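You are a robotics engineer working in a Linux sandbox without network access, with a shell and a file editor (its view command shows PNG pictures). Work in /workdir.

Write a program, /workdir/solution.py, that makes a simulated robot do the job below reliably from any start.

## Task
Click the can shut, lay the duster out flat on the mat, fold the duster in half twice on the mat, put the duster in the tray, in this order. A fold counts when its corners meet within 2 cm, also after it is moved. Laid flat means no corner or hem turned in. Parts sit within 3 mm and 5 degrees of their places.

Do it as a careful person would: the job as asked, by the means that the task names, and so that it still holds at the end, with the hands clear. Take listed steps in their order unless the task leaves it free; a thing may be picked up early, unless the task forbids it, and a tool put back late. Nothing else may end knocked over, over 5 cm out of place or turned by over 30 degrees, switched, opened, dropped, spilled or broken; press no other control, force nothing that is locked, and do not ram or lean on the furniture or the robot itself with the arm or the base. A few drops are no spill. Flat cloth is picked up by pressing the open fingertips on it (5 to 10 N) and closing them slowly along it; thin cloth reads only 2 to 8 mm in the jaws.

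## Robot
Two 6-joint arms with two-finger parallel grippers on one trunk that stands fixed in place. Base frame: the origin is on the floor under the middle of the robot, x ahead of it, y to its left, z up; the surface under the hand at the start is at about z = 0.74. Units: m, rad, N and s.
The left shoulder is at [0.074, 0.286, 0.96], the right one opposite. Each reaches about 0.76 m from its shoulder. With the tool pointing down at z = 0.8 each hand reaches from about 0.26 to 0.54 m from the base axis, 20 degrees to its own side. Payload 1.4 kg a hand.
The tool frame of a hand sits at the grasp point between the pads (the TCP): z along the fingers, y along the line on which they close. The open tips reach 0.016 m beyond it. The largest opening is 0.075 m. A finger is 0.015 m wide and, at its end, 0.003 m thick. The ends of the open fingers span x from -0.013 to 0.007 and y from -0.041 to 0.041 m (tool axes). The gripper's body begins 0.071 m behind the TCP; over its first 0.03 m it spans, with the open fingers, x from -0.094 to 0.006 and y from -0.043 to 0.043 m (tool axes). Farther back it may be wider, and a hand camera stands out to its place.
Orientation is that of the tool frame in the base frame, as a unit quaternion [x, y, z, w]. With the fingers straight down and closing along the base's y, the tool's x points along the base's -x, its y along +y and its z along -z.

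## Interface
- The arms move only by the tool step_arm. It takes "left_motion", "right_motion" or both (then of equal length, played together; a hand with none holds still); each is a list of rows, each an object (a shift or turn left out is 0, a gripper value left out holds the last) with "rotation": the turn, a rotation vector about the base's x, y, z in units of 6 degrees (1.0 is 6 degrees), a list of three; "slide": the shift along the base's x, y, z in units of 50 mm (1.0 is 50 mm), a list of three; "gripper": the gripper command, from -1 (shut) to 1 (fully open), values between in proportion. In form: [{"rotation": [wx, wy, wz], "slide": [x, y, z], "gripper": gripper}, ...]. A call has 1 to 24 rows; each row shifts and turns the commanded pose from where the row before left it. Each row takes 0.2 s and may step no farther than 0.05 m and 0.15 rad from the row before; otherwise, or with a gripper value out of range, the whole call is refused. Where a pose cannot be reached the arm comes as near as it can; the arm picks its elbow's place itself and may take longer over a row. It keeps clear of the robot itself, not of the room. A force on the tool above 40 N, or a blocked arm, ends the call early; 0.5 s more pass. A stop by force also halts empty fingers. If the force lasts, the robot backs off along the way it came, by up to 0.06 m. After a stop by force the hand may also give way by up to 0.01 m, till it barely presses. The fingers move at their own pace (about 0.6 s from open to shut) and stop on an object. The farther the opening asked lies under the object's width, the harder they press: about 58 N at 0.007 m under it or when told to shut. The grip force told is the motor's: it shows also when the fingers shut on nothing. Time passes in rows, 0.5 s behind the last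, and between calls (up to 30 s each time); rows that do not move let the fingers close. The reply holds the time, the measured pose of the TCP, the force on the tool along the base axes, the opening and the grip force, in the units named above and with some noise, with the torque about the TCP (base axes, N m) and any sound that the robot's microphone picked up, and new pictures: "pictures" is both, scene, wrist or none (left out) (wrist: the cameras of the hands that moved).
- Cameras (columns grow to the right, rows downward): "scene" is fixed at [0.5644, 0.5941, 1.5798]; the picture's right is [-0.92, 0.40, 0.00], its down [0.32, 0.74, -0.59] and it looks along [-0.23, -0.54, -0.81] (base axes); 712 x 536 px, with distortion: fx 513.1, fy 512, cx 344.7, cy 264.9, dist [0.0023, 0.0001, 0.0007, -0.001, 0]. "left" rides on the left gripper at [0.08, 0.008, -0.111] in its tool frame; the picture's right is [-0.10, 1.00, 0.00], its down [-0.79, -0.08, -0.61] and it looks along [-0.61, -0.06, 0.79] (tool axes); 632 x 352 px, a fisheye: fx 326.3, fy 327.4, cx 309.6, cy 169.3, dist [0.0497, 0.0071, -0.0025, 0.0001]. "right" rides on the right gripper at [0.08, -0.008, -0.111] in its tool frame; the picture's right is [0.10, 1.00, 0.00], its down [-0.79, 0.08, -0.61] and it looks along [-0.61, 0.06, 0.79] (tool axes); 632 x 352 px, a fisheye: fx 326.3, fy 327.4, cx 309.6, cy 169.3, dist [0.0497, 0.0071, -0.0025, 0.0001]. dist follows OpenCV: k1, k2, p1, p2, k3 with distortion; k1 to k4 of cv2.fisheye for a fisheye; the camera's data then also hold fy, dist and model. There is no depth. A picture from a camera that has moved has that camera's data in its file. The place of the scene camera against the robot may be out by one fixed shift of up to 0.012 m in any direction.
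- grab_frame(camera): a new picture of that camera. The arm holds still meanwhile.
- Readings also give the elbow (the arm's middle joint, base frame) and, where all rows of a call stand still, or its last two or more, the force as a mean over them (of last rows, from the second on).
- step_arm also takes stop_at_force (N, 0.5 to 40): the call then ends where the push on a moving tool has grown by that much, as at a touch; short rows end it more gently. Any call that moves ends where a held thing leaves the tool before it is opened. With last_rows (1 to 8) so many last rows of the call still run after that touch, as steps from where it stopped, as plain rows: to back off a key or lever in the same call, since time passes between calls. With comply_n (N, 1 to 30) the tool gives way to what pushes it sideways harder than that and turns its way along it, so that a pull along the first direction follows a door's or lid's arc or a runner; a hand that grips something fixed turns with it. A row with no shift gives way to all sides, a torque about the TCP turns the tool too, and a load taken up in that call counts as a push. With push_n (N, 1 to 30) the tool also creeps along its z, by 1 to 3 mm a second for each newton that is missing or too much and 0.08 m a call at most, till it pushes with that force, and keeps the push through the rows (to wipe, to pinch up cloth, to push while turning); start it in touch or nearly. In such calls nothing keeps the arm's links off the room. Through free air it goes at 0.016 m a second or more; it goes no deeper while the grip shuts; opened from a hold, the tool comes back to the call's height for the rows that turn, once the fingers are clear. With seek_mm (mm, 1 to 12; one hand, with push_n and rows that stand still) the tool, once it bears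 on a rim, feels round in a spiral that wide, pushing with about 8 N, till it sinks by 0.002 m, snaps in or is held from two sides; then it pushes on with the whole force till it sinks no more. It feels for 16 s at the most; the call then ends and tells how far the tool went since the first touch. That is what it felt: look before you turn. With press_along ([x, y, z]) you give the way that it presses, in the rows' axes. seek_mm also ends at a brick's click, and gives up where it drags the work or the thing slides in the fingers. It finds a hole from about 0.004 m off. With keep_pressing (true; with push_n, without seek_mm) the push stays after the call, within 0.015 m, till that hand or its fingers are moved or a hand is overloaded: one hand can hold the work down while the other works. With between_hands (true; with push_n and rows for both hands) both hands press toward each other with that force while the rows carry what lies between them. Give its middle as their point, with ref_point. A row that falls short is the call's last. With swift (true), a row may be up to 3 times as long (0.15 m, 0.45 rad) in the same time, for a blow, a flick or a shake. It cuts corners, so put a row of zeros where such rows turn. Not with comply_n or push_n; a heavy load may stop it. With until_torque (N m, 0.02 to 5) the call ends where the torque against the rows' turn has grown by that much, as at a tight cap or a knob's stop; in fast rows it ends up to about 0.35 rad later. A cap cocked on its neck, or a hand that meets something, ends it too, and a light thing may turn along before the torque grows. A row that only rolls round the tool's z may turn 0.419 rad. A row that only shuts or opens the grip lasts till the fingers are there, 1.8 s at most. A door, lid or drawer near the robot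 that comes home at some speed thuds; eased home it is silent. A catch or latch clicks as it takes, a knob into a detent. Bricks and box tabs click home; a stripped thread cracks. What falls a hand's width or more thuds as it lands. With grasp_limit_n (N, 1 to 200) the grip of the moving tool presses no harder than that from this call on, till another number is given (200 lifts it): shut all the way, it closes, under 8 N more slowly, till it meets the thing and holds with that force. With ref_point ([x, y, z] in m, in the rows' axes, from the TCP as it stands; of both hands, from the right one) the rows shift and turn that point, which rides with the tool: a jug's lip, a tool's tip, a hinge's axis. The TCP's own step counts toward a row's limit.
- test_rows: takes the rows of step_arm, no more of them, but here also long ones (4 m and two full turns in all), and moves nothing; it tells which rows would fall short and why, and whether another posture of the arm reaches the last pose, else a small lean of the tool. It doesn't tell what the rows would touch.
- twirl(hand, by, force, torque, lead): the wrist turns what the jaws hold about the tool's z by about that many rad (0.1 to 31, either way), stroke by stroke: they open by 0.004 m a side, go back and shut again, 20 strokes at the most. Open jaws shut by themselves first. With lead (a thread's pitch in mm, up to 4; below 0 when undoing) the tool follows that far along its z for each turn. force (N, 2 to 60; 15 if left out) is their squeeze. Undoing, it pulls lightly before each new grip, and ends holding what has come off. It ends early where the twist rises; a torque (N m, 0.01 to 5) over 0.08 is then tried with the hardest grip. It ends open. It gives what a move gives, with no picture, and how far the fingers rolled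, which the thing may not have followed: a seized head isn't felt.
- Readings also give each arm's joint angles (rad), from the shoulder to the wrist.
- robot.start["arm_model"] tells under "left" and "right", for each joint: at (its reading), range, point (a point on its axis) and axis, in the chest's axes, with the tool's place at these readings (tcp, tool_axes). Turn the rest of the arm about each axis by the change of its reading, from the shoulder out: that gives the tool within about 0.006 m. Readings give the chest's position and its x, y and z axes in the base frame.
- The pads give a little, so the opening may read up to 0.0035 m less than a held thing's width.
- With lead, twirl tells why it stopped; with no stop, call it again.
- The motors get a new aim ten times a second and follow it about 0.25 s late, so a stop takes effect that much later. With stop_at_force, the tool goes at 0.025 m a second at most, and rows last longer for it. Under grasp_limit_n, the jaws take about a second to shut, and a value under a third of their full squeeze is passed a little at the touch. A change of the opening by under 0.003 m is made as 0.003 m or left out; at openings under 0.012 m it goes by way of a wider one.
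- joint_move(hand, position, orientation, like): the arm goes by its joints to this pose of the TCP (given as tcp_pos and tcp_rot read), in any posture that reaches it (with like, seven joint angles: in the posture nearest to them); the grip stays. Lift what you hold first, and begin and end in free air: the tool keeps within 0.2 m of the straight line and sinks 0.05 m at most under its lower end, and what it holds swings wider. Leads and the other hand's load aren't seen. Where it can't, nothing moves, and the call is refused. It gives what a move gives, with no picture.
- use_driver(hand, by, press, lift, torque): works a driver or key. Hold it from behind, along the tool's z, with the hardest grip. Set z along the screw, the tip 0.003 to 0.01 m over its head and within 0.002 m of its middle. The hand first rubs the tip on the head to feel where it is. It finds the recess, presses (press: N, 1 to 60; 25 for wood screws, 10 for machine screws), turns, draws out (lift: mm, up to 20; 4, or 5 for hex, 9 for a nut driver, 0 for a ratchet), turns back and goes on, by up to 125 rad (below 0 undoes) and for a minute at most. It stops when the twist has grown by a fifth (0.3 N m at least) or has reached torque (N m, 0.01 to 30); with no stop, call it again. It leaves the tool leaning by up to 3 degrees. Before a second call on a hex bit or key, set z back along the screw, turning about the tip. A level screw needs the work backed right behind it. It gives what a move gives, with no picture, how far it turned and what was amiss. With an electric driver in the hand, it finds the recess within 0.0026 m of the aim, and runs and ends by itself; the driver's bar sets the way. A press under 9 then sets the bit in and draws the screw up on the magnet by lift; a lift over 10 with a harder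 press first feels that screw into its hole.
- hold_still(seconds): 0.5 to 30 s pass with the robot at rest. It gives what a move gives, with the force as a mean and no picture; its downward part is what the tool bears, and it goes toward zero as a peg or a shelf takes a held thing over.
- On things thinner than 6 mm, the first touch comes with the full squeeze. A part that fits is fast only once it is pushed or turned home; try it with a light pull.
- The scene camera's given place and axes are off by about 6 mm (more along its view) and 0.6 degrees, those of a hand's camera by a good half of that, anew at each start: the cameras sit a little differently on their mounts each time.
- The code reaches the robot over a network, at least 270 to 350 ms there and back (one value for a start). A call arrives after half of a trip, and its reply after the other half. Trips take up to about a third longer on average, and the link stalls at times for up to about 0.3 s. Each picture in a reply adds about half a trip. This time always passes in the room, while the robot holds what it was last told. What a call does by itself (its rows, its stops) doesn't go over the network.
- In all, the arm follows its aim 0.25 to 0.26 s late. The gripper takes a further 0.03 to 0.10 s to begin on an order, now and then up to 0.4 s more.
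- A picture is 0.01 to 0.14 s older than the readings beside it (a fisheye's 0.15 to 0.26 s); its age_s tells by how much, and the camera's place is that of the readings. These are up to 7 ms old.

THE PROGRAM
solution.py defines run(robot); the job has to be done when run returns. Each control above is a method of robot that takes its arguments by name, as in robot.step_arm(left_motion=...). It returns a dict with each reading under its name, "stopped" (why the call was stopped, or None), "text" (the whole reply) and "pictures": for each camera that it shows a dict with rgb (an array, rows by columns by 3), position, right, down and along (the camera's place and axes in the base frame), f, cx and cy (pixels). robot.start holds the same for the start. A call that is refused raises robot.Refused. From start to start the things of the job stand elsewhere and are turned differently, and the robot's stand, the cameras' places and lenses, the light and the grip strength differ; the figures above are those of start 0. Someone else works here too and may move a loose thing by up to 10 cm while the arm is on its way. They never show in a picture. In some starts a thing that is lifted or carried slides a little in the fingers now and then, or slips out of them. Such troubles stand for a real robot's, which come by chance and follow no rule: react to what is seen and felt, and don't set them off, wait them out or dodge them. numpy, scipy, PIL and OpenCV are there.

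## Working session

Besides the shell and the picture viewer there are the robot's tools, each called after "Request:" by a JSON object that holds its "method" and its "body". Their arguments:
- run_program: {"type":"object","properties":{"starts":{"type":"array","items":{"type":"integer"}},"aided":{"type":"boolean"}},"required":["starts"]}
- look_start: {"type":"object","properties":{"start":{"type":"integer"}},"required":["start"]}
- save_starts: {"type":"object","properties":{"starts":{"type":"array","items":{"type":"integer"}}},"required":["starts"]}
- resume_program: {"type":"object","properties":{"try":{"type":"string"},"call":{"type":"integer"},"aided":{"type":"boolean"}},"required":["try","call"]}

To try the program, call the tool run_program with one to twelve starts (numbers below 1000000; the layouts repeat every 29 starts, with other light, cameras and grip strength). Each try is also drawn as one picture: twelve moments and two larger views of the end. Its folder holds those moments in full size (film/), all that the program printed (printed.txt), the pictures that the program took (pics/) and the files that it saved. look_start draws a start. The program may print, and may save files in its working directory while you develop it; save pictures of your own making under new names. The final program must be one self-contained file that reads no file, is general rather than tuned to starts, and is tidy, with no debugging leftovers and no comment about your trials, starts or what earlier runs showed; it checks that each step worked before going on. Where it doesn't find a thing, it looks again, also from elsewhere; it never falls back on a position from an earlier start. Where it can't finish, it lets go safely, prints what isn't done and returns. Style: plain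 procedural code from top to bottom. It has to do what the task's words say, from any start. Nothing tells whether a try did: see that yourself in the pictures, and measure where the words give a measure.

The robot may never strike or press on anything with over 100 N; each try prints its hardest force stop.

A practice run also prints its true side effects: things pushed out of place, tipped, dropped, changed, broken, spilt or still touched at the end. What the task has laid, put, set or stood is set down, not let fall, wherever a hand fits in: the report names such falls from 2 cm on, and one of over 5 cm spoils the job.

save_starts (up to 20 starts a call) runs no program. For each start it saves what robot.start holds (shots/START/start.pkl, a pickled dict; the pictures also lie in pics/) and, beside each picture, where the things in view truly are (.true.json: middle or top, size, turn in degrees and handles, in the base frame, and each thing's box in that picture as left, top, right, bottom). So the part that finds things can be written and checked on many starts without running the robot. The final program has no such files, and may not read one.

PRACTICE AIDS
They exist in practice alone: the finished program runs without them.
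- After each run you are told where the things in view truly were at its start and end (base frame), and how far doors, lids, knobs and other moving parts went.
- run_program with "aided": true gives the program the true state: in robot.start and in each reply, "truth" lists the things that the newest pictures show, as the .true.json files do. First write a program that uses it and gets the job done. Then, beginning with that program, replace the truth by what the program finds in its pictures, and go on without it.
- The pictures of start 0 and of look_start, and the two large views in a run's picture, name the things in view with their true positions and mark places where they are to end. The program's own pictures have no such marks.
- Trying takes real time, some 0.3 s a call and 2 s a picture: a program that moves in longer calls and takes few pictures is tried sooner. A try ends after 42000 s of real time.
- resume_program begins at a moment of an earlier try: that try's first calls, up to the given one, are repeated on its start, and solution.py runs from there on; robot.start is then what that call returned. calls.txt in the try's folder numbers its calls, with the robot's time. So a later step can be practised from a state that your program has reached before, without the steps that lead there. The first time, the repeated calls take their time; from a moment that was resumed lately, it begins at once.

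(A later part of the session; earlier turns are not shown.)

```bash
cd /workdir/dev; ls -la; cat core.py
```

```text
total 132
drwxr-xr-x 2 agent agent  4096 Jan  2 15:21 .
drwxr-xr-x 9 agent agent  4096 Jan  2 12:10 ..
-rw-r--r-- 1 agent agent   971 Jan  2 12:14 b2.py
-rw-r--r-- 1 agent agent  4801 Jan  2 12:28 base.py
-rw-r--r-- 1 agent agent 19499 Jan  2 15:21 core.py
-rw-r--r-- 1 agent agent  2626 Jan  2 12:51 dbg.py
-rw-r--r-- 1 agent agent  1242 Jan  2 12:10 e1.py
-rw-r--r-- 1 agent agent   801 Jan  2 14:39 e10.py
-rw-r--r-- 1 agent agent  2311 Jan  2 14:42 e11.py
-rw-r--r-- 1 agent agent  1741 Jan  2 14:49 e12.py
-rw-r--r-- 1 agent agent  2057 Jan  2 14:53 e13.py
-rw-r--r-- 1 agent agent  2374 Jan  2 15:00 e14.py
-rw-r--r-- 1 agent agent  1233 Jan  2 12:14 e2.py
-rw-r--r-- 1 agent agent  1548 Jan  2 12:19 e3.py
-rw-r--r-- 1 agent agent  1001 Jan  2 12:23 e4.py
-rw-r--r-- 1 agent agent   994 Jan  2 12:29 e5.py
-rw-r--r-- 1 agent agent  1167 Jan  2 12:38 e6.py
-rw-r--r-- 1 agent agent   678 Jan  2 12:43 e7.py
-rw-r--r-- 1 agent agent  1328 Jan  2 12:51 e8.py
-rw-r--r-- 1 agent agent   751 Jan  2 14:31 e9.py
-rw-r--r-- 1 agent agent  1279 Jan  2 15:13 laid.py
-rwxr-xr-x 1 agent agent    93 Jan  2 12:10 mk.sh
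-rw-r--r-- 1 agent agent  1258 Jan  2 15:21 off.py
-rw-r--r-- 1 agent agent  1032 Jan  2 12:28 sheet.py
-rw-r--r-- 1 agent agent   626 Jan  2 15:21 t1.py
-rw-r--r-- 1 agent agent  2571 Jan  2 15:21 things.py
-rw-r--r-- 1 agent agent  2680 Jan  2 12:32 vis0.py
-rw-r--r-- 1 agent agent  1855 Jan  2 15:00 x.py
import cv2
import numpy as np
from scipy.optimize import least_squares
from scipy.spatial.transform import Rotation

HANDS = ("left", "right")
SIDE = {"left": 1.0, "right": -1.0}
OTHER = {"left": "right", "right": "left"}
UP = np.array([0.0, 0.0, 1.0])
TABLE = 0.74
OPEN = 0.075
DOWN_TOOL = np.diag([-1.0, 1.0, -1.0])
TIP = np.array([0.003, 0.0, 0.016])
ERROR_TERMS = 24

S = {}


# ---------------------------------------------------------------- geometry

def unit(v):
    v = np.asarray(v, float)
    return v / (np.linalg.norm(v) + 1e-12)


def length(v):
    return float(np.linalg.norm(v))


def rot(v):
    return cv2.Rodrigues(np.asarray(v, float))[0]


def rotvec(R):
    return Rotation.from_matrix(R).as_rotvec()


def heading(v):
    return float(np.degrees(np.arctan2(v[1], v[0])))


def direction(degrees):
    return np.array([np.cos(np.radians(degrees)), np.sin(np.radians(degrees))])


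def wrap(degrees, period=360.0):
    return (degrees + period / 2) % period - period / 2


def above(xy, height):
    return np.array([xy[0], xy[1], TABLE + height])


# ---------------------------------------------------------------- arm model

def tool(yaw, pitch=0.0):
    """Fingers down, turned by yaw and leaning forward by pitch (degrees)."""
    return rot([0, 0, np.radians(yaw)]) @ rot([0, -np.radians(pitch), 0]) @ DOWN_TOOL


def shoulder(hand):
    return np.array([0.06, 0.3 * SIDE[hand], 0.96])


def arm_chain(hand, p, R):
    """Joint points and axes for a TCP pose, and how far it is from the arm's limits."""
    upper, fore = 0.264, 0.2523
    wrist = p - 0.044 * R[:, 0] - 0.1663 * R[:, 2]
    w = wrist - shoulder(hand)
    Z = rot([0, 0, np.arctan2(w[1], w[0])])
    M = Z.T @ R @ DOWN_TOOL
    pitch, side, roll = np.arctan2(M[0, 2], M[2, 2]), -np.arcsin(np.clip(M[1, 2], -1, 1)), np.arctan2(M[1, 0], M[1, 1])
    x, z = np.hypot(w[0], w[1]) - 0.02 + 0.074 * np.sin(pitch), w[2] + 0.074 * np.cos(pitch)
    span = np.hypot(x, z)
    bend = np.arccos(np.clip((span ** 2 - upper ** 2 - fore ** 2) / (2 * upper * fore), -1, 1))
    lift = np.arctan2(x, z) - np.arctan2(fore * np.sin(bend), upper + fore * np.cos(bend))
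    elbow = bend + 0.2402
    margin = min((upper + fore - span) * 8, 3.054 - elbow, 1.536 - abs(pitch + np.pi - lift - elbow),
                 1.536 - abs(side), 2.059 - abs(roll), lift + 1.2)
    P = Z @ rot([0, pitch, 0])
    top = shoulder(hand) + 0.02 * Z[:, 0]
    points = [shoulder(hand), top, top + upper * Z @ [np.sin(lift), 0, np.cos(lift)], wrist + 0.074 * P[:, 2], wrist, wrist]
    return np.array(points), np.array([UP, Z[:, 1], Z[:, 1], Z[:, 1], P[:, 0], R[:, 2]]), margin


def error_basis(hand, p, R):
    """Turn and shift of the tool for each kind of error: joint zeros, mounts, sag and link lengths."""
    points, axes, _ = arm_chain(hand, p, R)
    joint = np.c_[axes, np.cross(axes, p - points)]
    sag = np.sum(axes * np.cross(p - 0.04 * R[:, 0] - 0.13 * R[:, 2] - points, -UP), axis=1)
    eye, none = np.eye(3), np.zeros((3, 3))
    links = np.diff(points[1:5], axis=0)
    return np.vstack([0.03 * joint,
                      0.012 * np.c_[eye, np.cross(eye, p - points[0])][:2], 0.007 * np.c_[none, eye],
                      0.008 * np.c_[R.T, none], 0.005 * np.c_[none, R.T],
                      0.1 * (joint * sag[:, None])[1:5],
                      0.003 * np.c_[none, links / np.linalg.norm(links, axis=1, keepdims=True)]]).T


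def read_pose(hand, reply=None):
    reply = reply or S["reply"]
    return np.array(reply[hand + "_tcp_pos"], float), Rotation.from_quat(reply[hand + "_tcp_rot"]).as_matrix()


def to_true(hand, p, R):
    """Where the fingertips truly are when the arm reads this pose."""
    e = error_basis(hand, p, R) @ S["error"][hand]
    R = rot(e[:3]) @ R
    return p + e[3:] + R @ (TIP + S["tip"][hand]), R


def to_read(hand, tip, R):
    p, Q = tip - R @ TIP, R
    for _ in range(3):
        e = error_basis(hand, p, Q) @ S["error"][hand]
        p, Q = tip - e[3:] - R @ (TIP + S["tip"][hand]), rot(-e[:3]) @ R
    return p, Q


def pose(hand):
    return to_true(hand, *read_pose(hand))


def aim(hand):
    return to_true(hand, *S["aim"][hand])


def margin(hand, tip, R):
    return arm_chain(hand, *to_read(hand, np.asarray(tip, float), R))[2]


def posed(hand, tip, yaw, least=0.0, most=35.0):
    """A pose at this point with the least lean that the arm reaches with ease."""
    tip, best = np.asarray(tip, float), None
    for pitch in np.arange(least, most + 0.1, 2.5):
        room = min(margin(hand, tip, tool(yaw, pitch)), 0.2)
        if best is None or room > best[0]:
            best = room, tool(yaw, pitch)
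        if room >= 0.2:
            break
    return tip, best[1]


# ---------------------------------------------------------------- motion

def line(start, goal, step=0.03, rows=None):
    (p0, R0), (p1, R1) = start, goal
    turn = rotvec(R1 @ R0.T)
    rows = rows or max(1, int(np.ceil(max(length(p1 - p0) / step, length(turn) / 0.13))))
    return [(p0 + (p1 - p0) * k / rows, rot(turn * k / rows) @ R0) for k in range(1, rows + 1)]


def play(paths, widths=None, **options):
    """Send true fingertip poses, one a row (None holds still), with the openings wanted in each row."""
    widths = widths or {}
    count = max(len(path) for path in paths.values())
    for first in range(0, count, 24):
        motions, last = {}, min(count, first + 24)
        for hand, path in paths.items():
            rows = motions[hand + "_motion"] = []
            for k in range(first, last):
                p0, R0 = S["aim"][hand]
                p, R = to_read(hand, *path[k]) if k < len(path) and path[k] is not None else (p0, R0)
                slide, turn = p - p0, rotvec(R @ R0.T)
                slide, turn = slide * min(1, 0.0495 / (length(slide) + 1e-9)), turn * min(1, 0.148 / (length(turn) + 1e-9))
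                rows.append({"slide": (slide / 0.05).tolist(), "rotation": (turn / np.radians(6)).tolist()})
                if hand in widths:
                    width = np.atleast_1d(widths[hand])
                    rows[-1]["gripper"] = float(np.clip(2 * width[min(k, len(width) - 1)] / OPEN - 1, -1, 1))
                S["aim"][hand] = p0 + slide, rot(turn) @ R0
        extra = {k: v for k, v in options.items() if k != "pictures" or last == count}
        S["reply"] = S["robot"].step_arm(**motions, **extra)
        if S["reply"]["stopped"]:
            for hand in paths:
                S["aim"][hand] = read_pose(hand)
            return False
        if "push_n" in options:
            for hand in paths:
                S["aim"][hand] = read_pose(hand)[0], S["aim"][hand][1]
    return True


def move(goals, step=0.04, widths=None, rest=0, **options):
    """Straight lines to the goals, all hands arriving together."""
    starts = {hand: aim(hand) for hand in goals}
    rows = max(len(line(starts[hand], goals[hand], step)) for hand in goals)
    return play({hand: line(starts[hand], goals[hand], rows=rows) + [None] * rest for hand in goals}, widths, **options)


def shift(hands, offset, step=0.03, **options):
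    return move({hand: (aim(hand)[0] + offset, aim(hand)[1]) for hand in hands}, step, **options)


def grip(hands, widths, **options):
    return play({hand: [None] * len(widths) for hand in hands}, {hand: widths for hand in hands}, **options)


def opening(hand):
    return S["reply"][hand + "_opening"]


# ---------------------------------------------------------------- cameras

def lens(cam):
    return np.array([cam["f"], cam.get("fy", cam["f"])]), np.array([cam["cx"], cam["cy"]]), np.array(cam.get("dist", [0.0] * 5), float)


def rays(cam, pixels):
    """Unit rays through pixels, in the camera's own axes."""
    f, centre, dist = lens(cam)
    m = (np.asarray(pixels, float).reshape(-1, 2) - centre) / f
    if cam.get("model") == "fisheye":
        bent = angle = np.linalg.norm(m, axis=1) + 1e-9
        for _ in range(6):
            angle = bent / np.polyval(np.r_[dist[3::-1], 1], angle ** 2)
        return np.c_[m * (np.sin(angle) / bent)[:, None], np.cos(angle)]
    d = np.c_[cv2.undistortPoints(m[:, None], np.eye(3), dist)[:, 0], np.ones(len(m))] if len(m) else np.zeros((0, 3))
    return d / np.linalg.norm(d, axis=1, keepdims=True)


def pixels_of(cam, d):
    """Pixels of directions given in the camera's own axes."""
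    f, centre, dist = lens(cam)
    if cam.get("model") == "fisheye":
        r = np.hypot(d[:, 0], d[:, 1]) + 1e-12
        angle = np.minimum(np.arctan2(r, d[:, 2]), 1.6)
        return d[:, :2] * (angle * np.polyval(np.r_[dist[3::-1], 1], angle ** 2) / r)[:, None] * f + centre
    x, y = np.clip(d[:, :2] / np.maximum(d[:, 2:], 1e-3), -2, 2).T
    r2 = x * x + y * y
    k = 1 + dist[0] * r2 + dist[1] * r2 ** 2 + dist[4] * r2 ** 3
    return np.c_[x * k + 2 * dist[2] * x * y + dist[3] * (r2 + 2 * x * x),
                 y * k + 2 * dist[3] * x * y + dist[2] * (r2 + 2 * y * y)] * f + centre


def camera_pose(view, e=None):
    """The camera's true place and axes."""
    if e is None:
        e = view["basis"] @ S["error"][view["name"]]
    E = rot(e[:3])
    return view["pivot"] + e[3:] + E @ (view["position"] - view["pivot"]), E @ view["axes"]


def project(view, points):
    place, axes = camera_pose(view)
    return pixels_of(view, (np.asarray(points, float).reshape(-1, 3) - place) @ axes)


def on_plane(view, pixels, height=0.0):
    """Where pixels lie on a level plane at this height over the table."""
    place, axes = camera_pose(view)
    d = rays(view, pixels) @ axes.T
    return place[:2] + d[:, :2] * ((TABLE + height - place[2]) / np.minimum(d[:, 2], -0.02))[:, None]


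def sample(image, pixels):
    q = np.asarray(pixels, np.float32)
    flat = q.reshape(len(q), -1, 2)
    return cv2.remap(image, flat, None, cv2.INTER_LINEAR, borderMode=cv2.BORDER_REPLICATE).reshape(q.shape[:-1] + image.shape[2:])


def make_view(name, reply, picture):
    """A picture with what is needed to place it, in white-balanced log colours."""
    view = dict(picture, name=name, position=np.array(picture["position"], float))
    u, _, vt = np.linalg.svd(np.array([picture["right"], picture["down"], picture["along"]], float).T)
    view["axes"] = u @ vt
    if name == "scene":
        view["pivot"], view["basis"] = view["position"], np.diag([0.01] * 3 + [0.01] * 3)
    else:
        view["pivot"], view["tool"] = read_pose(name, reply)
        view["basis"] = error_basis(name, view["pivot"], view["tool"])
    x = cv2.GaussianBlur(picture["rgb"].astype(np.float32), (0, 0), 0.8) + 4
    top = x.max(2)
    pale = (x.min(2) > 0.75 * top) & (top > np.percentile(top, 60)) & (top < 250)
    if name not in S["white"] and pale.sum() > 2000:
        S["white"][name] = np.median(x[pale], axis=0)
    white = S["white"].get(name, np.ones(3, np.float32))
    view["log"] = np.log(x * (white.mean() / white)).astype(np.float32)
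    return view


def colour(log, name):
    r, g, b = log.transpose(2, 0, 1)
    if name == "green":
        return (g - r > 0.3) & (g - b > 0.08)
    if name == "blue":
        return (b - r > 0.55) & (b - g > 0.35)
    return (r - b > 0.33) & (r - g > 0.03) & (r - g < 0.6) & (g - b > 0.17)


def overhead(view, centre, half, height, cell):
    """The picture spread on a level plane: the places of the cells, their colours and which of them it covers."""
    steps = np.arange(-half, half, cell)
    grid = np.stack(np.meshgrid(steps, steps, indexing="ij"), -1) + centre[:2]
    pixels = project(view, np.c_[grid.reshape(-1, 2), np.full(len(steps) ** 2, TABLE + height)]).reshape(grid.shape)
    return grid, sample(view["log"], pixels), np.all((pixels > 1) & (pixels < np.array(view["log"].shape[1::-1]) - 2), axis=-1)


def blobs(mask, smallest):
    """The connected parts of a mask, largest first."""
    count, labels, stats, _ = cv2.connectedComponentsWithStats(mask.astype(np.uint8))
    return [labels == i for i in np.argsort(-stats[1:, 4]) + 1 if stats[i, 4] >= smallest]


def tidy(mask, size=3):
    return cv2.morphologyEx(mask.astype(np.uint8), cv2.MORPH_OPEN, np.ones((size, size), np.uint8)) > 0


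def outline(mask):
    """Border pixels of a mask, and the outward direction at each."""
    contours, _ = cv2.findContours(mask.astype(np.uint8), cv2.RETR_LIST, cv2.CHAIN_APPROX_NONE)
    if not contours:
        return np.zeros((0, 2)), np.zeros((0, 2))
    p = np.vstack(contours)[:, 0]
    soft = cv2.GaussianBlur(mask.astype(np.float32), (0, 0), 2.5)
    n = -np.c_[cv2.Sobel(soft, -1, 1, 0)[p[:, 1], p[:, 0]], cv2.Sobel(soft, -1, 0, 1)[p[:, 1], p[:, 0]]]
    inside = (p.min(1) > 5) & (p[:, 0] < mask.shape[1] - 6) & (p[:, 1] < mask.shape[0] - 6)
    return p[inside].astype(float), (n / (np.linalg.norm(n, axis=1, keepdims=True) + 1e-9))[inside]


def table_border(view, mask):
    """Exact pixels of a dark mask's border where the pale table lies behind it."""
    p, n = outline(mask)
    if not len(p):
        return p
    t = np.arange(-3, 5.1, 0.5)
    r, g, b = sample(view["log"], p[:, None] + n[:, None] * t[:, None]).transpose(2, 0, 1)
    good = (np.abs(r - g)[:, -1] < 0.1) & (np.abs(b - g)[:, -1] < 0.12) & (r[:, -1] - r[:, 0] > 0.7)
    v = np.exp(r)
    share = np.clip((v[:, -1:] - v) / (v[:, -1:] - v[:, :1] + 1e-6), 0, 1)
    return (p + n * (t[0] - 0.25 + 0.5 * share.sum(1))[:, None])[good]


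# ---------------------------------------------------------------- calibration on the mat's edges

def mat_corners(mat=None):
    x, y, turn, a, b = S["mat"] if mat is None else mat
    return np.array([[a, b], [-a, b], [-a, -b], [a, -b]]) @ rot([0, 0, turn])[:2, :2].T + [x, y]


def mat_pixels(view):
    parts = blobs(tidy(colour(view["log"], "green"), 5), 600)
    if not parts:
        return np.zeros((0, 2))
    return table_border(view, np.any([m for m in parts if m.sum() > 0.2 * parts[0].sum()], axis=0))


def edge_misfit(view, x, sides=None):
    """Pixel distances from the seen mat edge to the model; x is the camera's error, then the mat."""
    place, axes = camera_pose(view, x[:6])
    d = view["edge"] @ axes.T
    a = np.c_[mat_corners(x[6:]), np.full(4, TABLE)] - place
    b = np.roll(a, -1, axis=0)
    n = np.cross(a, b)
    n /= np.linalg.norm(n, axis=1, keepdims=True)
    off = d @ n.T
    if sides is None:
        a, b = (v / np.linalg.norm(v, axis=1, keepdims=True) for v in (a, b))
        beyond = np.maximum(0, np.maximum(-d @ np.cross(n, a).T, -d @ np.cross(b, n).T))
        sides = np.argmin(np.hypot(off, beyond), axis=1)
    return off[np.arange(len(d)), sides] * view["f"], sides


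def calibrate(scales=(3.0, 1.5)):
    """Fit the mat, the scene camera and both arms' errors to all mat edges seen so far."""
    spans = {"scene": slice(5, 11), "left": slice(11, 11 + ERROR_TERMS), "right": slice(11 + ERROR_TERMS, None)}
    for scale in scales:
        x = np.r_[S["mat"], S["error"]["scene"], S["error"]["left"], S["error"]["right"]]
        prior = np.r_[np.full(5, 1 / 0.03 ** 2), np.ones(len(x) - 5)]
        H, g = np.diag(prior), prior * (x - np.r_[S["mat_seen"], np.zeros(len(x) - 5)])
        for view in S["edges"]:
            local = np.r_[view["basis"] @ S["error"][view["name"]], S["mat"]]
            r, sides = edge_misfit(view, local)
            J = np.array([edge_misfit(view, local + 1e-5 * e, sides)[0] - r for e in np.eye(11)]).T / 1e-5
            A = np.zeros((len(r), len(x)))
            A[:, :5], A[:, spans[view["name"]]] = J[:, 6:], J[:, :6] @ view["basis"]
            w = (2.0 if view["name"] == "scene" else 0.25) / (1 + (r / scale) ** 2)
            H, g = H + A.T @ (A * w[:, None]), g + A.T @ (w * r)
        x -= np.linalg.solve(H, g)
        S["mat"] = x[:5]
        S["error"] = {name: x[span] for name, span in spans.items()}


def remember_edges(view):
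    edge = mat_pixels(view)
    if len(edge) >= 40:
        edge = edge[np.linspace(0, len(edge) - 1, 200 if view["name"] == "scene" else 48).astype(int)]
        S["edges"].append(dict({k: view[k] for k in ("name", "position", "axes", "pivot", "basis", "f")}, edge=rays(view, edge)))


def views(learn=True):
    """The pictures of the last reply; the mat's edges in them refine the calibration."""
    found = {name: make_view(name, S["reply"], picture) for name, picture in S["reply"].get("pictures", {}).items()}
    if learn:
        for name in HANDS:
            if name in found:
                remember_edges(found[name])
        calibrate()
    return found


def look(name="scene"):
    return make_view(name, S["reply"], S["robot"].grab_frame(camera=name)["pictures"][name])


def find_fingertips(hand, shots):
    """How far the fingertips lie from where the hand's camera expects them."""
    view = shots[0]
    bright = cv2.GaussianBlur(np.max([v["rgb"].max(2) for v in shots], axis=0).astype(np.float32), (0, 0), 0.7)

    def expected(offset):
        tips = view["pivot"] + (offset + [[0.0065, -0.0388, 0.0135], [0.0065, 0.0388, 0.0135]]) @ view["tool"].T
        return pixels_of(view, (tips - view["position"]) @ view["axes"])

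    seen = []
    for u, v in np.round(expected(np.zeros(3))).astype(int):
        patch = cv2.resize(bright[v - 30:v + 45, u - 30:u + 30], None, fx=4, fy=4, interpolation=cv2.INTER_LINEAR)
        dark = blobs(patch < np.percentile(patch, 3) + 0.5 * (np.percentile(patch, 70) - np.percentile(patch, 3)), 1000)
        if not dark or dark[0][0].any():
            return np.zeros(3)
        rows, columns = np.nonzero(dark[0])
        seen.append([u - 30.4 + columns[rows < rows.min() + 8].mean() / 4, v - 30.4 + rows.min() / 4])
    fit = least_squares(lambda d: np.r_[(expected(d) - seen).ravel(), d / 0.008], np.zeros(3))
    return fit.x if length(fit.x) < 0.015 else np.zeros(3)


def begin(robot):
    S.clear()
    S.update(robot=robot, reply=robot.start, edges=[], white={}, tip={hand: np.zeros(3) for hand in HANDS},
             error={"scene": np.zeros(6), "left": np.zeros(ERROR_TERMS), "right": np.zeros(ERROR_TERMS)})
    S["aim"] = {hand: read_pose(hand) for hand in HANDS}


def find_mat(view):
    if len(mat_pixels(view)) < 200:
        return False
    points = on_plane(view, outline(blobs(tidy(colour(view["log"], "green"), 7), 1)[0])[0])
    centre, size, turn = cv2.minAreaRect(points.astype(np.float32))
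    if abs(wrap(turn, 180)) > 45:
        size = size[::-1]
    S["mat"] = S["mat_seen"] = np.r_[centre, np.radians(wrap(turn, 90)), np.array(size) / 2]
    remember_edges(view)
    calibrate((30, 10, 3))
    return True


def parked(hand):
    return np.array([0.22, 0.41 * SIDE[hand], 0.97]), tool(20 * SIDE[hand])


def park(hands=HANDS):
    move({hand: parked(hand) for hand in hands}, 0.048, {hand: OPEN for hand in hands})


def survey():
    """Find the mat, then view it with both hands to learn where the arms truly are."""
    park()
    if not find_mat(look()):
        return False
    x, y = S["mat"][:2]
    shots = {hand: [] for hand in HANDS}
    plan = [((-0.20, 0.20, 0.22), 35, 0), ((-0.02, 0.20, 0.13), 75, 10), ((-0.17, 0.13, 0.11), 5, 15), ((-0.10, 0.17, 0.20), 45, 25)]
    for (dx, dy, height), yaw, pitch in plan:
        move({hand: posed(hand, above((max(x + dx, 0.23), y + dy * SIDE[hand]), height), -yaw * SIDE[hand], pitch) for hand in HANDS},
             0.048, rest=2, pictures="wrist")
        for hand, view in views(False).items():
            shots[hand].append(view)
            remember_edges(view)
    calibrate((40, 20, 10, 5, 3, 1.5, 1.5))
    for hand in HANDS:
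        S["tip"][hand] = find_fingertips(hand, shots[hand])
    return True
```

```bash
cd /workdir/dev; cat things.py dbg.py x.py e14.py; cat mk.sh laid.py sheet.py off.py
```

```text
# ---------------------------------------------------------------- finding things

CAN = {"colour": "yellow", "radius": 0.0255, "height": 0.038}
LID = {"colour": "green", "radius": 0.0285, "height": 0.012}
TRAY_SIDE, TRAY_HEIGHT = 0.225, 0.03


def ring_mean(image, inner, outer):
    steps = np.arange(-int(outer), int(outer) + 1)
    far = np.hypot(*np.meshgrid(steps, steps))
    kernel = ((far >= inner) & (far <= outer)).astype(np.float32)
    return cv2.filter2D(image.astype(np.float32), -1, kernel / kernel.sum())


def find_disc(view, disc, centre, reach, height=None):
    """The middle of a round top within reach of a point, and how much of its rim shows (0 to 1)."""
    cell = 0.002 if reach > 0.2 else 0.001 if reach > 0.03 else 0.0005
    grid, log, seen = overhead(view, centre, reach + disc["radius"] + 0.01, disc["height"] if height is None else height, cell)
    log = cv2.GaussianBlur(log, (0, 0), 0.8)
    gx, gy = (cv2.Sobel(log, -1, *order) / (8000 * cell) for order in ((0, 1), (1, 0)))
    radius, score = disc["radius"] / cell, np.zeros(seen.shape, np.float32)
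    for angle in range(0, 180, 6):
        c, s = direction(angle)
        edge = np.linalg.norm(c * gx + s * gy, axis=2) - np.linalg.norm(c * gy - s * gx, axis=2)
        edge = (np.clip(edge, 0, None) / (np.abs(edge) + 0.04) * seen).astype(np.float32)
        for way in (-radius, radius):
            score += cv2.warpAffine(edge, np.float32([[1, 0, way * s], [0, 1, way * c]]), edge.shape) / 60
    paint = colour(log, disc["colour"]) & seen
    score *= (ring_mean(paint, 0, 0.85 * radius) > 0.45) & (np.linalg.norm(grid - centre[:2], axis=2) < reach)
    if disc is CAN:
        score *= 1 - ring_mean(paint, 1.15 * radius, 1.35 * radius)
    best = np.unravel_index(score.argmax(), score.shape)
    near = np.clip(score - 0.85 * score[best], 0, None) * (np.linalg.norm(grid - grid[best], axis=2) < 0.005) + 1e-12
    return np.tensordot(near, grid, 2) / near.sum(), float(score[best])


def find_tray(view):
    """The tray's middle and turn, or None if the view does not show all of it."""
    cell, centre = 0.002, S["mat"][:2] + [0, 0.25]
    grid, foot, _ = overhead(view, centre, 0.36, 0.002, cell)
    _, rim, seen = overhead(view, centre, 0.36, TRAY_HEIGHT, cell)
    for part in blobs(tidy(colour(foot, "blue") & colour(rim, "blue") & seen), 0.01 / cell ** 2):
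        middle, size, turn = cv2.minAreaRect(grid[part].astype(np.float32))
        if np.abs(np.array(size) - TRAY_SIDE).max() < 0.022:
            return np.array(middle), wrap(turn, 90)
    return None
import time, pickle, os
np.set_printoptions(precision=3, suppress=True, linewidth=170)
T0 = time.time()
def truth(name="duster"):
    r = S["robot"].grab_frame(camera="scene")
    return [t for t in r["truth"] if t["name"] == name][0]
def frame():
    m = np.array([t for t in S["robot"].start["truth"] if t["name"] == "mat"][0]["top"]) if "off" not in S else None
    if m is not None: S["off"] = m
    return lambda p: np.r_[S["mat"][:2], 0] + (np.array(p) - S["off"] * [1, 1, 0]) @ rot([0, 0, S["mat"][2]]).T
def cloth(tag=""):
    t = truth(); c = frame()(t["own_corners"])
    d = [round(float(np.linalg.norm(c[i] - c[j])), 3) for i, j in [(0, 1), (1, 2), (2, 3), (3, 0), (0, 2), (1, 3)]]
    print("%.0f" % S["reply"]["time"], tag, c.round(3).tolist(), t["lies_open"], t["top_z"], d)
    return c
def show(tag, hands=HANDS):
    r = S["reply"]
    print("%.0f %s" % (r["time"], tag), *["%s p%s aim%s f%s o%.4f" % (h[0], pose(h)[0], aim(h)[0], r[h + "_wrist_force"], r[h + "_opening"]) for h in hands], (r["stopped"] or "")[:70])
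def keep():
    pickle.dump({k: v for k, v in S.items() if k not in ("robot", "reply")}, open("state.pkl", "wb"))
def restore(robot, run):
    begin(robot); a = S["aim"]
    S.update(pickle.load(open("/workdir/runs/%s/state.pkl" % run, "rb"))); S["aim"] = a
def settle(goals, tol=0.002, tries=3, **options):
    for _ in range(tries):
        off = {h: goals[h] - pose(h)[0] for h in goals}
        if max(length(o) for o in off.values()) < tol: break
        move({h: (aim(h)[0] + off[h], aim(h)[1]) for h in goals}, rest=1, **options)
def pinch(hand, xy, yaw, width=0.06, push=7, least=5, pics=None, steps=8):
    p, R = posed(hand, above(xy, 0), yaw, least)
    o = {"pictures": "wrist"} if pics else {}
    move({hand: (p + 0.07 * UP, R)}, widths={hand: width})
    move({hand: (p + 0.015 * UP, R)}, 0.02, rest=1)
    settle({hand: p + 0.012 * UP}, tries=1)
    grip([hand], [width] * 6, push_n=push, press_along=[0, 0, -1], **o)
    grip([hand], list(np.linspace(width, 0, steps + 1)[1:]), push_n=push, press_along=[0, 0, -1], **o)
    if S["reply"]["stopped"]: grip([hand], [0, 0], push_n=push, press_along=[0, 0, -1], **o)

    return opening(hand) > 0.0006

def both(x,yc,w,h,yaw=25,step=0.025,least=15,**o):
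    move({hd: posed(hd,above((x,yc+w/2*SIDE[hd]),h),-yaw*SIDE[hd],least,65) for hd in HANDS},step,**o)
def note(tag):
    c = frame()(truth()["own_corners"]); 
    print("%.0f"%S["reply"]["time"], tag, (c*100).round(0).astype(int).tolist(), *["%s%s %.1f"%(h[0],(pose(h)[0]*100).round(0).astype(int).tolist(),opening(h)*1000) for h in HANDS if opening(h)<0.03])
    return c
def dist(c): return [round(length(c[i]-c[j])*100) for i,j in [(0,1),(1,2),(2,3),(3,0),(0,2),(1,3)]]
def startno(): return int(os.getcwd().split('start')[-1])
def shut(h,width,gap,push=None,steps=6,pics=True):
    o={}
    if push: o.update(push_n=push,press_along=[0,0,-1]); grip([h],[width]*6,**o)
    grip([h],list(np.linspace(width,gap,steps+1)[1:])+[gap],**({'pictures':'wrist'} if pics else {}),**o)
    for _ in range(4):
        if not S['reply']['stopped']: break
        print('  stop',S['reply']['stopped'][:60],opening(h)); grip([h],[gap]*2,**o)
    print('shut %.1f f %.1f'%(opening(h)*1000,S['reply'][h+'_gripper_force']))
def goto(h,xy,z,yaw,width,least):
    p,R=posed(h,above(xy,z),yaw,least)
    move({h:(p+0.08*UP,R)},widths={h:width}); move({h:(p+0.004*UP,R)},0.02,rest=1); settle({h:p},tries=2)
def close(hs,width,steps=3,**o):
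    grip(hs,list(np.linspace(width,0,steps+1)[1:]),**o)
    for _ in range(3):
        if not S['reply']['stopped']: break
        grip(hs,[0],**o)
    return all(opening(h)>0.0003 for h in hs)
def stance(h,xy,head,z=0.0,most=30):
    """yaw along head or against it, least lean"""
    best=None
    az=heading(np.array(xy)-shoulder(h)[:2])
    for flip in (0,180):
        for off in (0,10,-10,20,-20,30,-30,45,-45):
            for pitch in range(-15,most+1,5):
                yaw=wrap(head+flip+off); R=tool(yaw,pitch)
                m=min(margin(h,above(xy,z),R),margin(h,above(xy,z+0.06),R))
                cost=abs(off)/20+abs(pitch-5)/30+max(0,0.2-m)*40+abs(wrap(yaw-az))/90
                if best is None or cost<best[0]: best=cost,R,yaw,pitch,off,m
    return best
def corners(): return frame()(truth()['own_corners'])
def report(tag):
    t=truth(); c=frame()(t['own_corners']); print(tag,'open %.2f top %.3f'%(t['lies_open'],t['top_z']),dist(c)); return c,frame()(t['centre']),t['lies_open']
def take(h,c,d,bite=0.008):
    for k in range(3):
        xy=c[:2]+(bite+0.005*k)*d
        _,R,yaw,pitch,off,m=stance(h,xy,heading(d))
        p=above(xy,0.008)
        move({h:(p+0.06*UP,R)},widths={h:0.04}); move({h:(p+0.004*UP,R)},0.02,rest=1); settle({h:p},tries=2)
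        grip([h],[0.04]*5,push_n=4,press_along=[0,0,-1])
        ok=close([h],0.04,4,push_n=4,press_along=[0,0,-1]); z=pose(h)[0][2]
        shift([h],0.025*UP,0.02,rest=1,pictures='wrist')
        print(' ',h,'yaw %.0f p%d off%d m%.2f z%.3f o%.1f'%(yaw,pitch,off,m,z,opening(h)*1000))
        if opening(h)>0.0003: return True
def first(mx,my):
    h='right'; c,cen,_=report('start'); d=unit((cen-c[1])[:2])
    goto(h,c[1,:2]-0.014*d,0.004,heading(d),0.04,20)
    for k in range(8):
        if close([h],0.04): break
        grip([h],[0.04]); p=above(c[1,:2]+(-0.009+0.005*k)*d,0.004); move({h:(aim(h)[0]+p-pose(h)[0],aim(h)[1])},rest=1)
    yaw=45
    shift([h], 0.15*UP, 0.03)
    move({h: posed(h,[mx-0.05,my,1.12],yaw,30,70)},0.03)
    a=np.array([mx-0.12,my+0.08]); b=np.array([mx-0.02,my-0.27])
    move({h: posed(h,above(a,0.44),yaw,30,70)},0.03,rest=2); report('hang')
    move({h: posed(h,above(a,0.38),yaw,30,70)},0.03)
    move({h: posed(h,above(b,0.06),yaw,15,35)},0.025)
    grip([h],[0.02,0.05,0.06]); shift([h],[0,0,0.06]); park()
def run(robot):
    begin(robot); survey(); frame(); keep()
    park(['left']); mx,my=S['mat'][:2]
    first(mx,my)
    for n in range(3):
        c,cen,o=report('laid')
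        if o>0.95: break
        def score(i):
            a,b=c[i],c[(i+1)%4]
            if a[1]<b[1]: a,b=b,a
            return length(a-b)-0.03*(stance('left',a[:2],heading(cen-a))[0]+stance('right',b[:2],heading(cen-b))[0])
        i=max(range(4),key=score); a,b=c[i],c[(i+1)%4]; print(' pair',i)
        if a[1]<b[1]: a,b=b,a
        if not (take('left',a,unit((cen-a)[:2])) and take('right',b,unit((cen-b)[:2]))):
            grip(HANDS,[0.05]*2); shift(HANDS,0.08*UP); park(); continue
        shift(HANDS,0.1*UP)
        both(mx,my-0.02,0.2,0.3,35)
        both(mx+0.08,my-0.02,0.255,0.34,35,rest=2,pictures='wrist'); report(' hang')
        both(mx+0.18,my-0.02,0.255,0.29,35)
        both(mx+0.0,my-0.02,0.255,0.13,35,least=10)
        both(mx-0.16,my-0.02,0.255,0.015,40,least=5)
        grip(HANDS,[0.02,0.04,0.04]); shift(HANDS,[-0.02,0,0.08]); park()
    cloth('end')
#!/bin/bash
cd /workdir/dev; cat "$@" > ../solution.py; python3 -m py_compile ../solution.py
# top-down crops of scene pictures taken with the arms parked
import sys,glob,cv2,numpy as np,json,pickle,os
sys.path.insert(0,'/workdir/dev')
import core
from core import *
def load(f,st):
    j=json.load(open(f[:-4]+'.json')); j['rgb']=cv2.imread(f)[:,:,::-1].copy(); return j
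def top(run,f,size=330,half=0.3):
    st=pickle.load(open(run+'/state.pkl','rb')); S.clear(); S.update(st)
    v=make_view('scene',None,load(f,st)); mx,my=S['mat'][:2]
    g=np.linspace(half,-half,size); X,Y=np.meshgrid(mx+g,my+g,indexing='ij')
    px=project(v,np.c_[X.ravel(),Y.ravel(),np.full(X.size,0.742)]).reshape(size,size,2)
    im=sample(v['rgb'],px)[:,:,::-1].copy()
    cv2.putText(im,run.split('/')[-1]+' '+os.path.basename(f)[:3],(4,14),0,.45,(0,0,255),1); return im
if __name__=='__main__':
    rows=[]
    for run in sorted(glob.glob('/workdir/runs/%s*'%sys.argv[1])):
        fs=sorted(glob.glob(run+'/pics/*scene.png'))[2:]
        ims=[top(run,f) for f in fs]
        ims=[i for i in ims if (i.max(2)<75).mean()<float(sys.argv[3]) and ((i[...,2]>i[...,0]*1.6)[60:-60,60:-60]).mean()>0.1][-int(sys.argv[2]):]
        while len(ims)<int(sys.argv[2]): ims.append(np.zeros((330,330,3),np.uint8))
        rows.append(np.hstack(ims))
    cv2.imwrite('/workdir/tmp/a.png',np.vstack(rows))
import sys,glob,cv2,numpy as np,os
# sheet.py run pattern cols width [from to]
run=sorted(glob.glob(f'/workdir/runs/{sys.argv[1]}*'))[-1]
fs=sorted(f for p in sys.argv[2].split(',') for f in glob.glob(f'{run}/{p}'))
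cols=int(sys.argv[3]); w=int(sys.argv[4])
if len(sys.argv)>5: fs=[f for f in fs if int(sys.argv[5])<=int(os.path.basename(f).split('_')[0])<=int(sys.argv[6])]
ims=[cv2.imread(f) for f in fs]
if os.environ.get("CROP"):
    x0,y0,x1,y1=map(int,os.environ["CROP"].split(",")); ims=[i[y0:y1,x0:x1] for i in ims]
h=max(int(i.shape[0]*w/i.shape[1]) for i in ims)
out=[]
for f,i in zip(fs,ims):
    o=np.zeros((h,w,3),np.uint8); r=cv2.resize(i,(w,int(i.shape[0]*w/i.shape[1])),interpolation=cv2.INTER_AREA if w<i.shape[1] else cv2.INTER_CUBIC); o[:r.shape[0]]=r
    cv2.putText(o,os.path.basename(f)[:-4],(4,16),0,.5,(0,0,255),1); out.append(o)
while len(out)%cols: out.append(np.zeros_like(out[0]))
cv2.imwrite('/workdir/tmp/a.png',np.vstack([np.hstack(out[i:i+cols]) for i in range(0,len(out),cols)]))
print(run,len(fs))
# offline access to the pictures of a run
import sys,glob,cv2,numpy as np,json,pickle,os
exec(open('/workdir/dev/core.py').read()); exec(open('/workdir/dev/things.py').read())
np.set_printoptions(precision=3, suppress=True, linewidth=170)
_s=pickle.load(open('/workdir/shots/0/start.pkl','rb')); MOUNT={}
for h in HANDS:
    p,R=read_pose(h,_s); c=_s['pictures'][h]; MOUNT[h]=R.T@(np.array(c['position'])-p), R.T@np.array([c['right'],c['down'],c['along']]).T
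def state(run):
    S.clear(); S.update(pickle.load(open(run+'/state.pkl','rb')))
def view_of(f):
    j=json.load(open(f[:-4]+'.json')); j['rgb']=cv2.imread(f)[:,:,::-1].copy(); name=f[:-4].split('_')[-1]; rep=None
    if name!='scene':
        R=np.array([j['right'],j['down'],j['along']]).T@MOUNT[name][1].T; R=Rotation.from_matrix(R)
        rep={name+'_tcp_pos':np.array(j['position'])-R.apply(MOUNT[name][0]),name+'_tcp_rot':R.as_quat()}
    return make_view(name,rep,j)
def true_of(n):
    T={}
    for f in glob.glob(f'/workdir/shots/{n%29}/pics/*.true.json'):
        for t in json.load(open(f))['things']: T[t['name']+('_top' if 'top' in t and t['name']=='tray' else '')]=t
    return T
def mine(T,p): return S['mat'][:2]+rot([0,0,S['mat'][2]])[:2,:2]@(np.array(p[:2])-T['mat']['top'][:2])
```

```bash
cd /workdir; ls; ls runs | tail -20; cat shots/0/pics/000_scene.true.json | head -c 3500; echo; cat runs/018_start3/printed.txt | tail -40
```

```text
__pycache__
dev
pics
runs
shots
solution.py
start0
tmp
016_start12
016_start13
016_start14
016_start15
016_start8
016_start9
017_start10
017_start11
017_start12
017_start13
017_start14
017_start15
017_start8
017_start9
018_start1
018_start12
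018_start3
018_start4
018_start6
018_start7
{"time_s": 0.0, "things": [{"name": "wax can", "centre": [0.321, -0.156, 0.759], "size": [0.054, 0.054, 0.039], "yaw": -100.0, "tilt": 0, "foot_top_z": [0.74, 0.779], "box": [299, 180, 324, 209]}, {"name": "wax can lid", "centre": [0.328, -0.326, 0.746], "size": [0.058, 0.058, 0.013], "yaw": 99.0, "tilt": 0, "foot_top_z": [0.74, 0.753], "box": [270, 141, 295, 162]}, {"name": "duster", "centre": [0.478, -0.141, 0.76], "corners": [[0.409, -0.22, 0.752], [0.56, -0.081, 0.748], [0.473, -0.033, 0.742], [0.393, -0.158, 0.741]], "top_z": 0.808, "own_corners": [[0.409, -0.117, 0.741], [0.409, -0.22, 0.752], [0.515, -0.112, 0.741], [0.473, -0.033, 0.742]], "lies_open": 0.24, "box": [202, 187, 283, 264]}, {"name": "mat", "top": [0.41, 0.055, 0.74], "size": [0.348, 0.38], "yaw": -90.0}, {"name": "tray", "top": [0.426, 0.296, 0.744], "size": [0.214, 0.214], "yaw": -91.0}, {"name": "crayon", "centre": [0.321, -0.411, 0.748], "size": [0.1, 0.016, 0.018], "yaw": -20.0, "tilt": 30, "foot_top_z": [0.736, 0.759], "box": [254, 125, 295, 133]}, {"name": "tray", "centre": [0.426, 0.296, 0.755], "size": [0.225, 0.225, 0.03], "yaw": -91.0, "tilt": 0, "foot_top_z": [0.74, 0.77], "box": [267, 315, 442, 487]}]}
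start open 0.25 top 0.807 [9, 16, 8, 11, 10, 20]
hang open 0.13 top 1.201 [26, 22, 15, 14, 4, 36]
laid open 0.43 top 0.799 [24, 13, 22, 15, 11, 35]
 pair 0
  left yaw -11 p5 off0 m0.39 z0.739 o2.4
  right yaw 96 p5 off0 m0.56 z0.739 o1.9
 hang open 0.16 top 1.078 [26, 28, 25, 22, 34, 37]
laid open 0.86 top 0.762 [28, 29, 27, 22, 41, 33]
 pair 0
  left yaw -45 p5 off0 m0.78 z0.766 o0.0
  left yaw -45 p5 off0 m0.81 z0.766 o0.0
  left yaw -45 p5 off0 m0.83 z0.769 o0.0
laid open 0.85 top 0.762 [26, 29, 27, 22, 40, 33]
 pair 0
  left yaw -41 p5 off0 m0.82 z0.767 o0.0
  left yaw -41 p5 off0 m0.84 z0.764 o0.0
  left yaw -41 p5 off0 m0.86 z0.769 o0.0
220 end [[0.269, 0.124, 0.745], [0.272, -0.13, 0.747], [0.565, -0.14, 0.742], [0.493, 0.12, 0.751]] 0.85 0.765 [0.254, 0.293, 0.27, 0.224, 0.397, 0.334]
```

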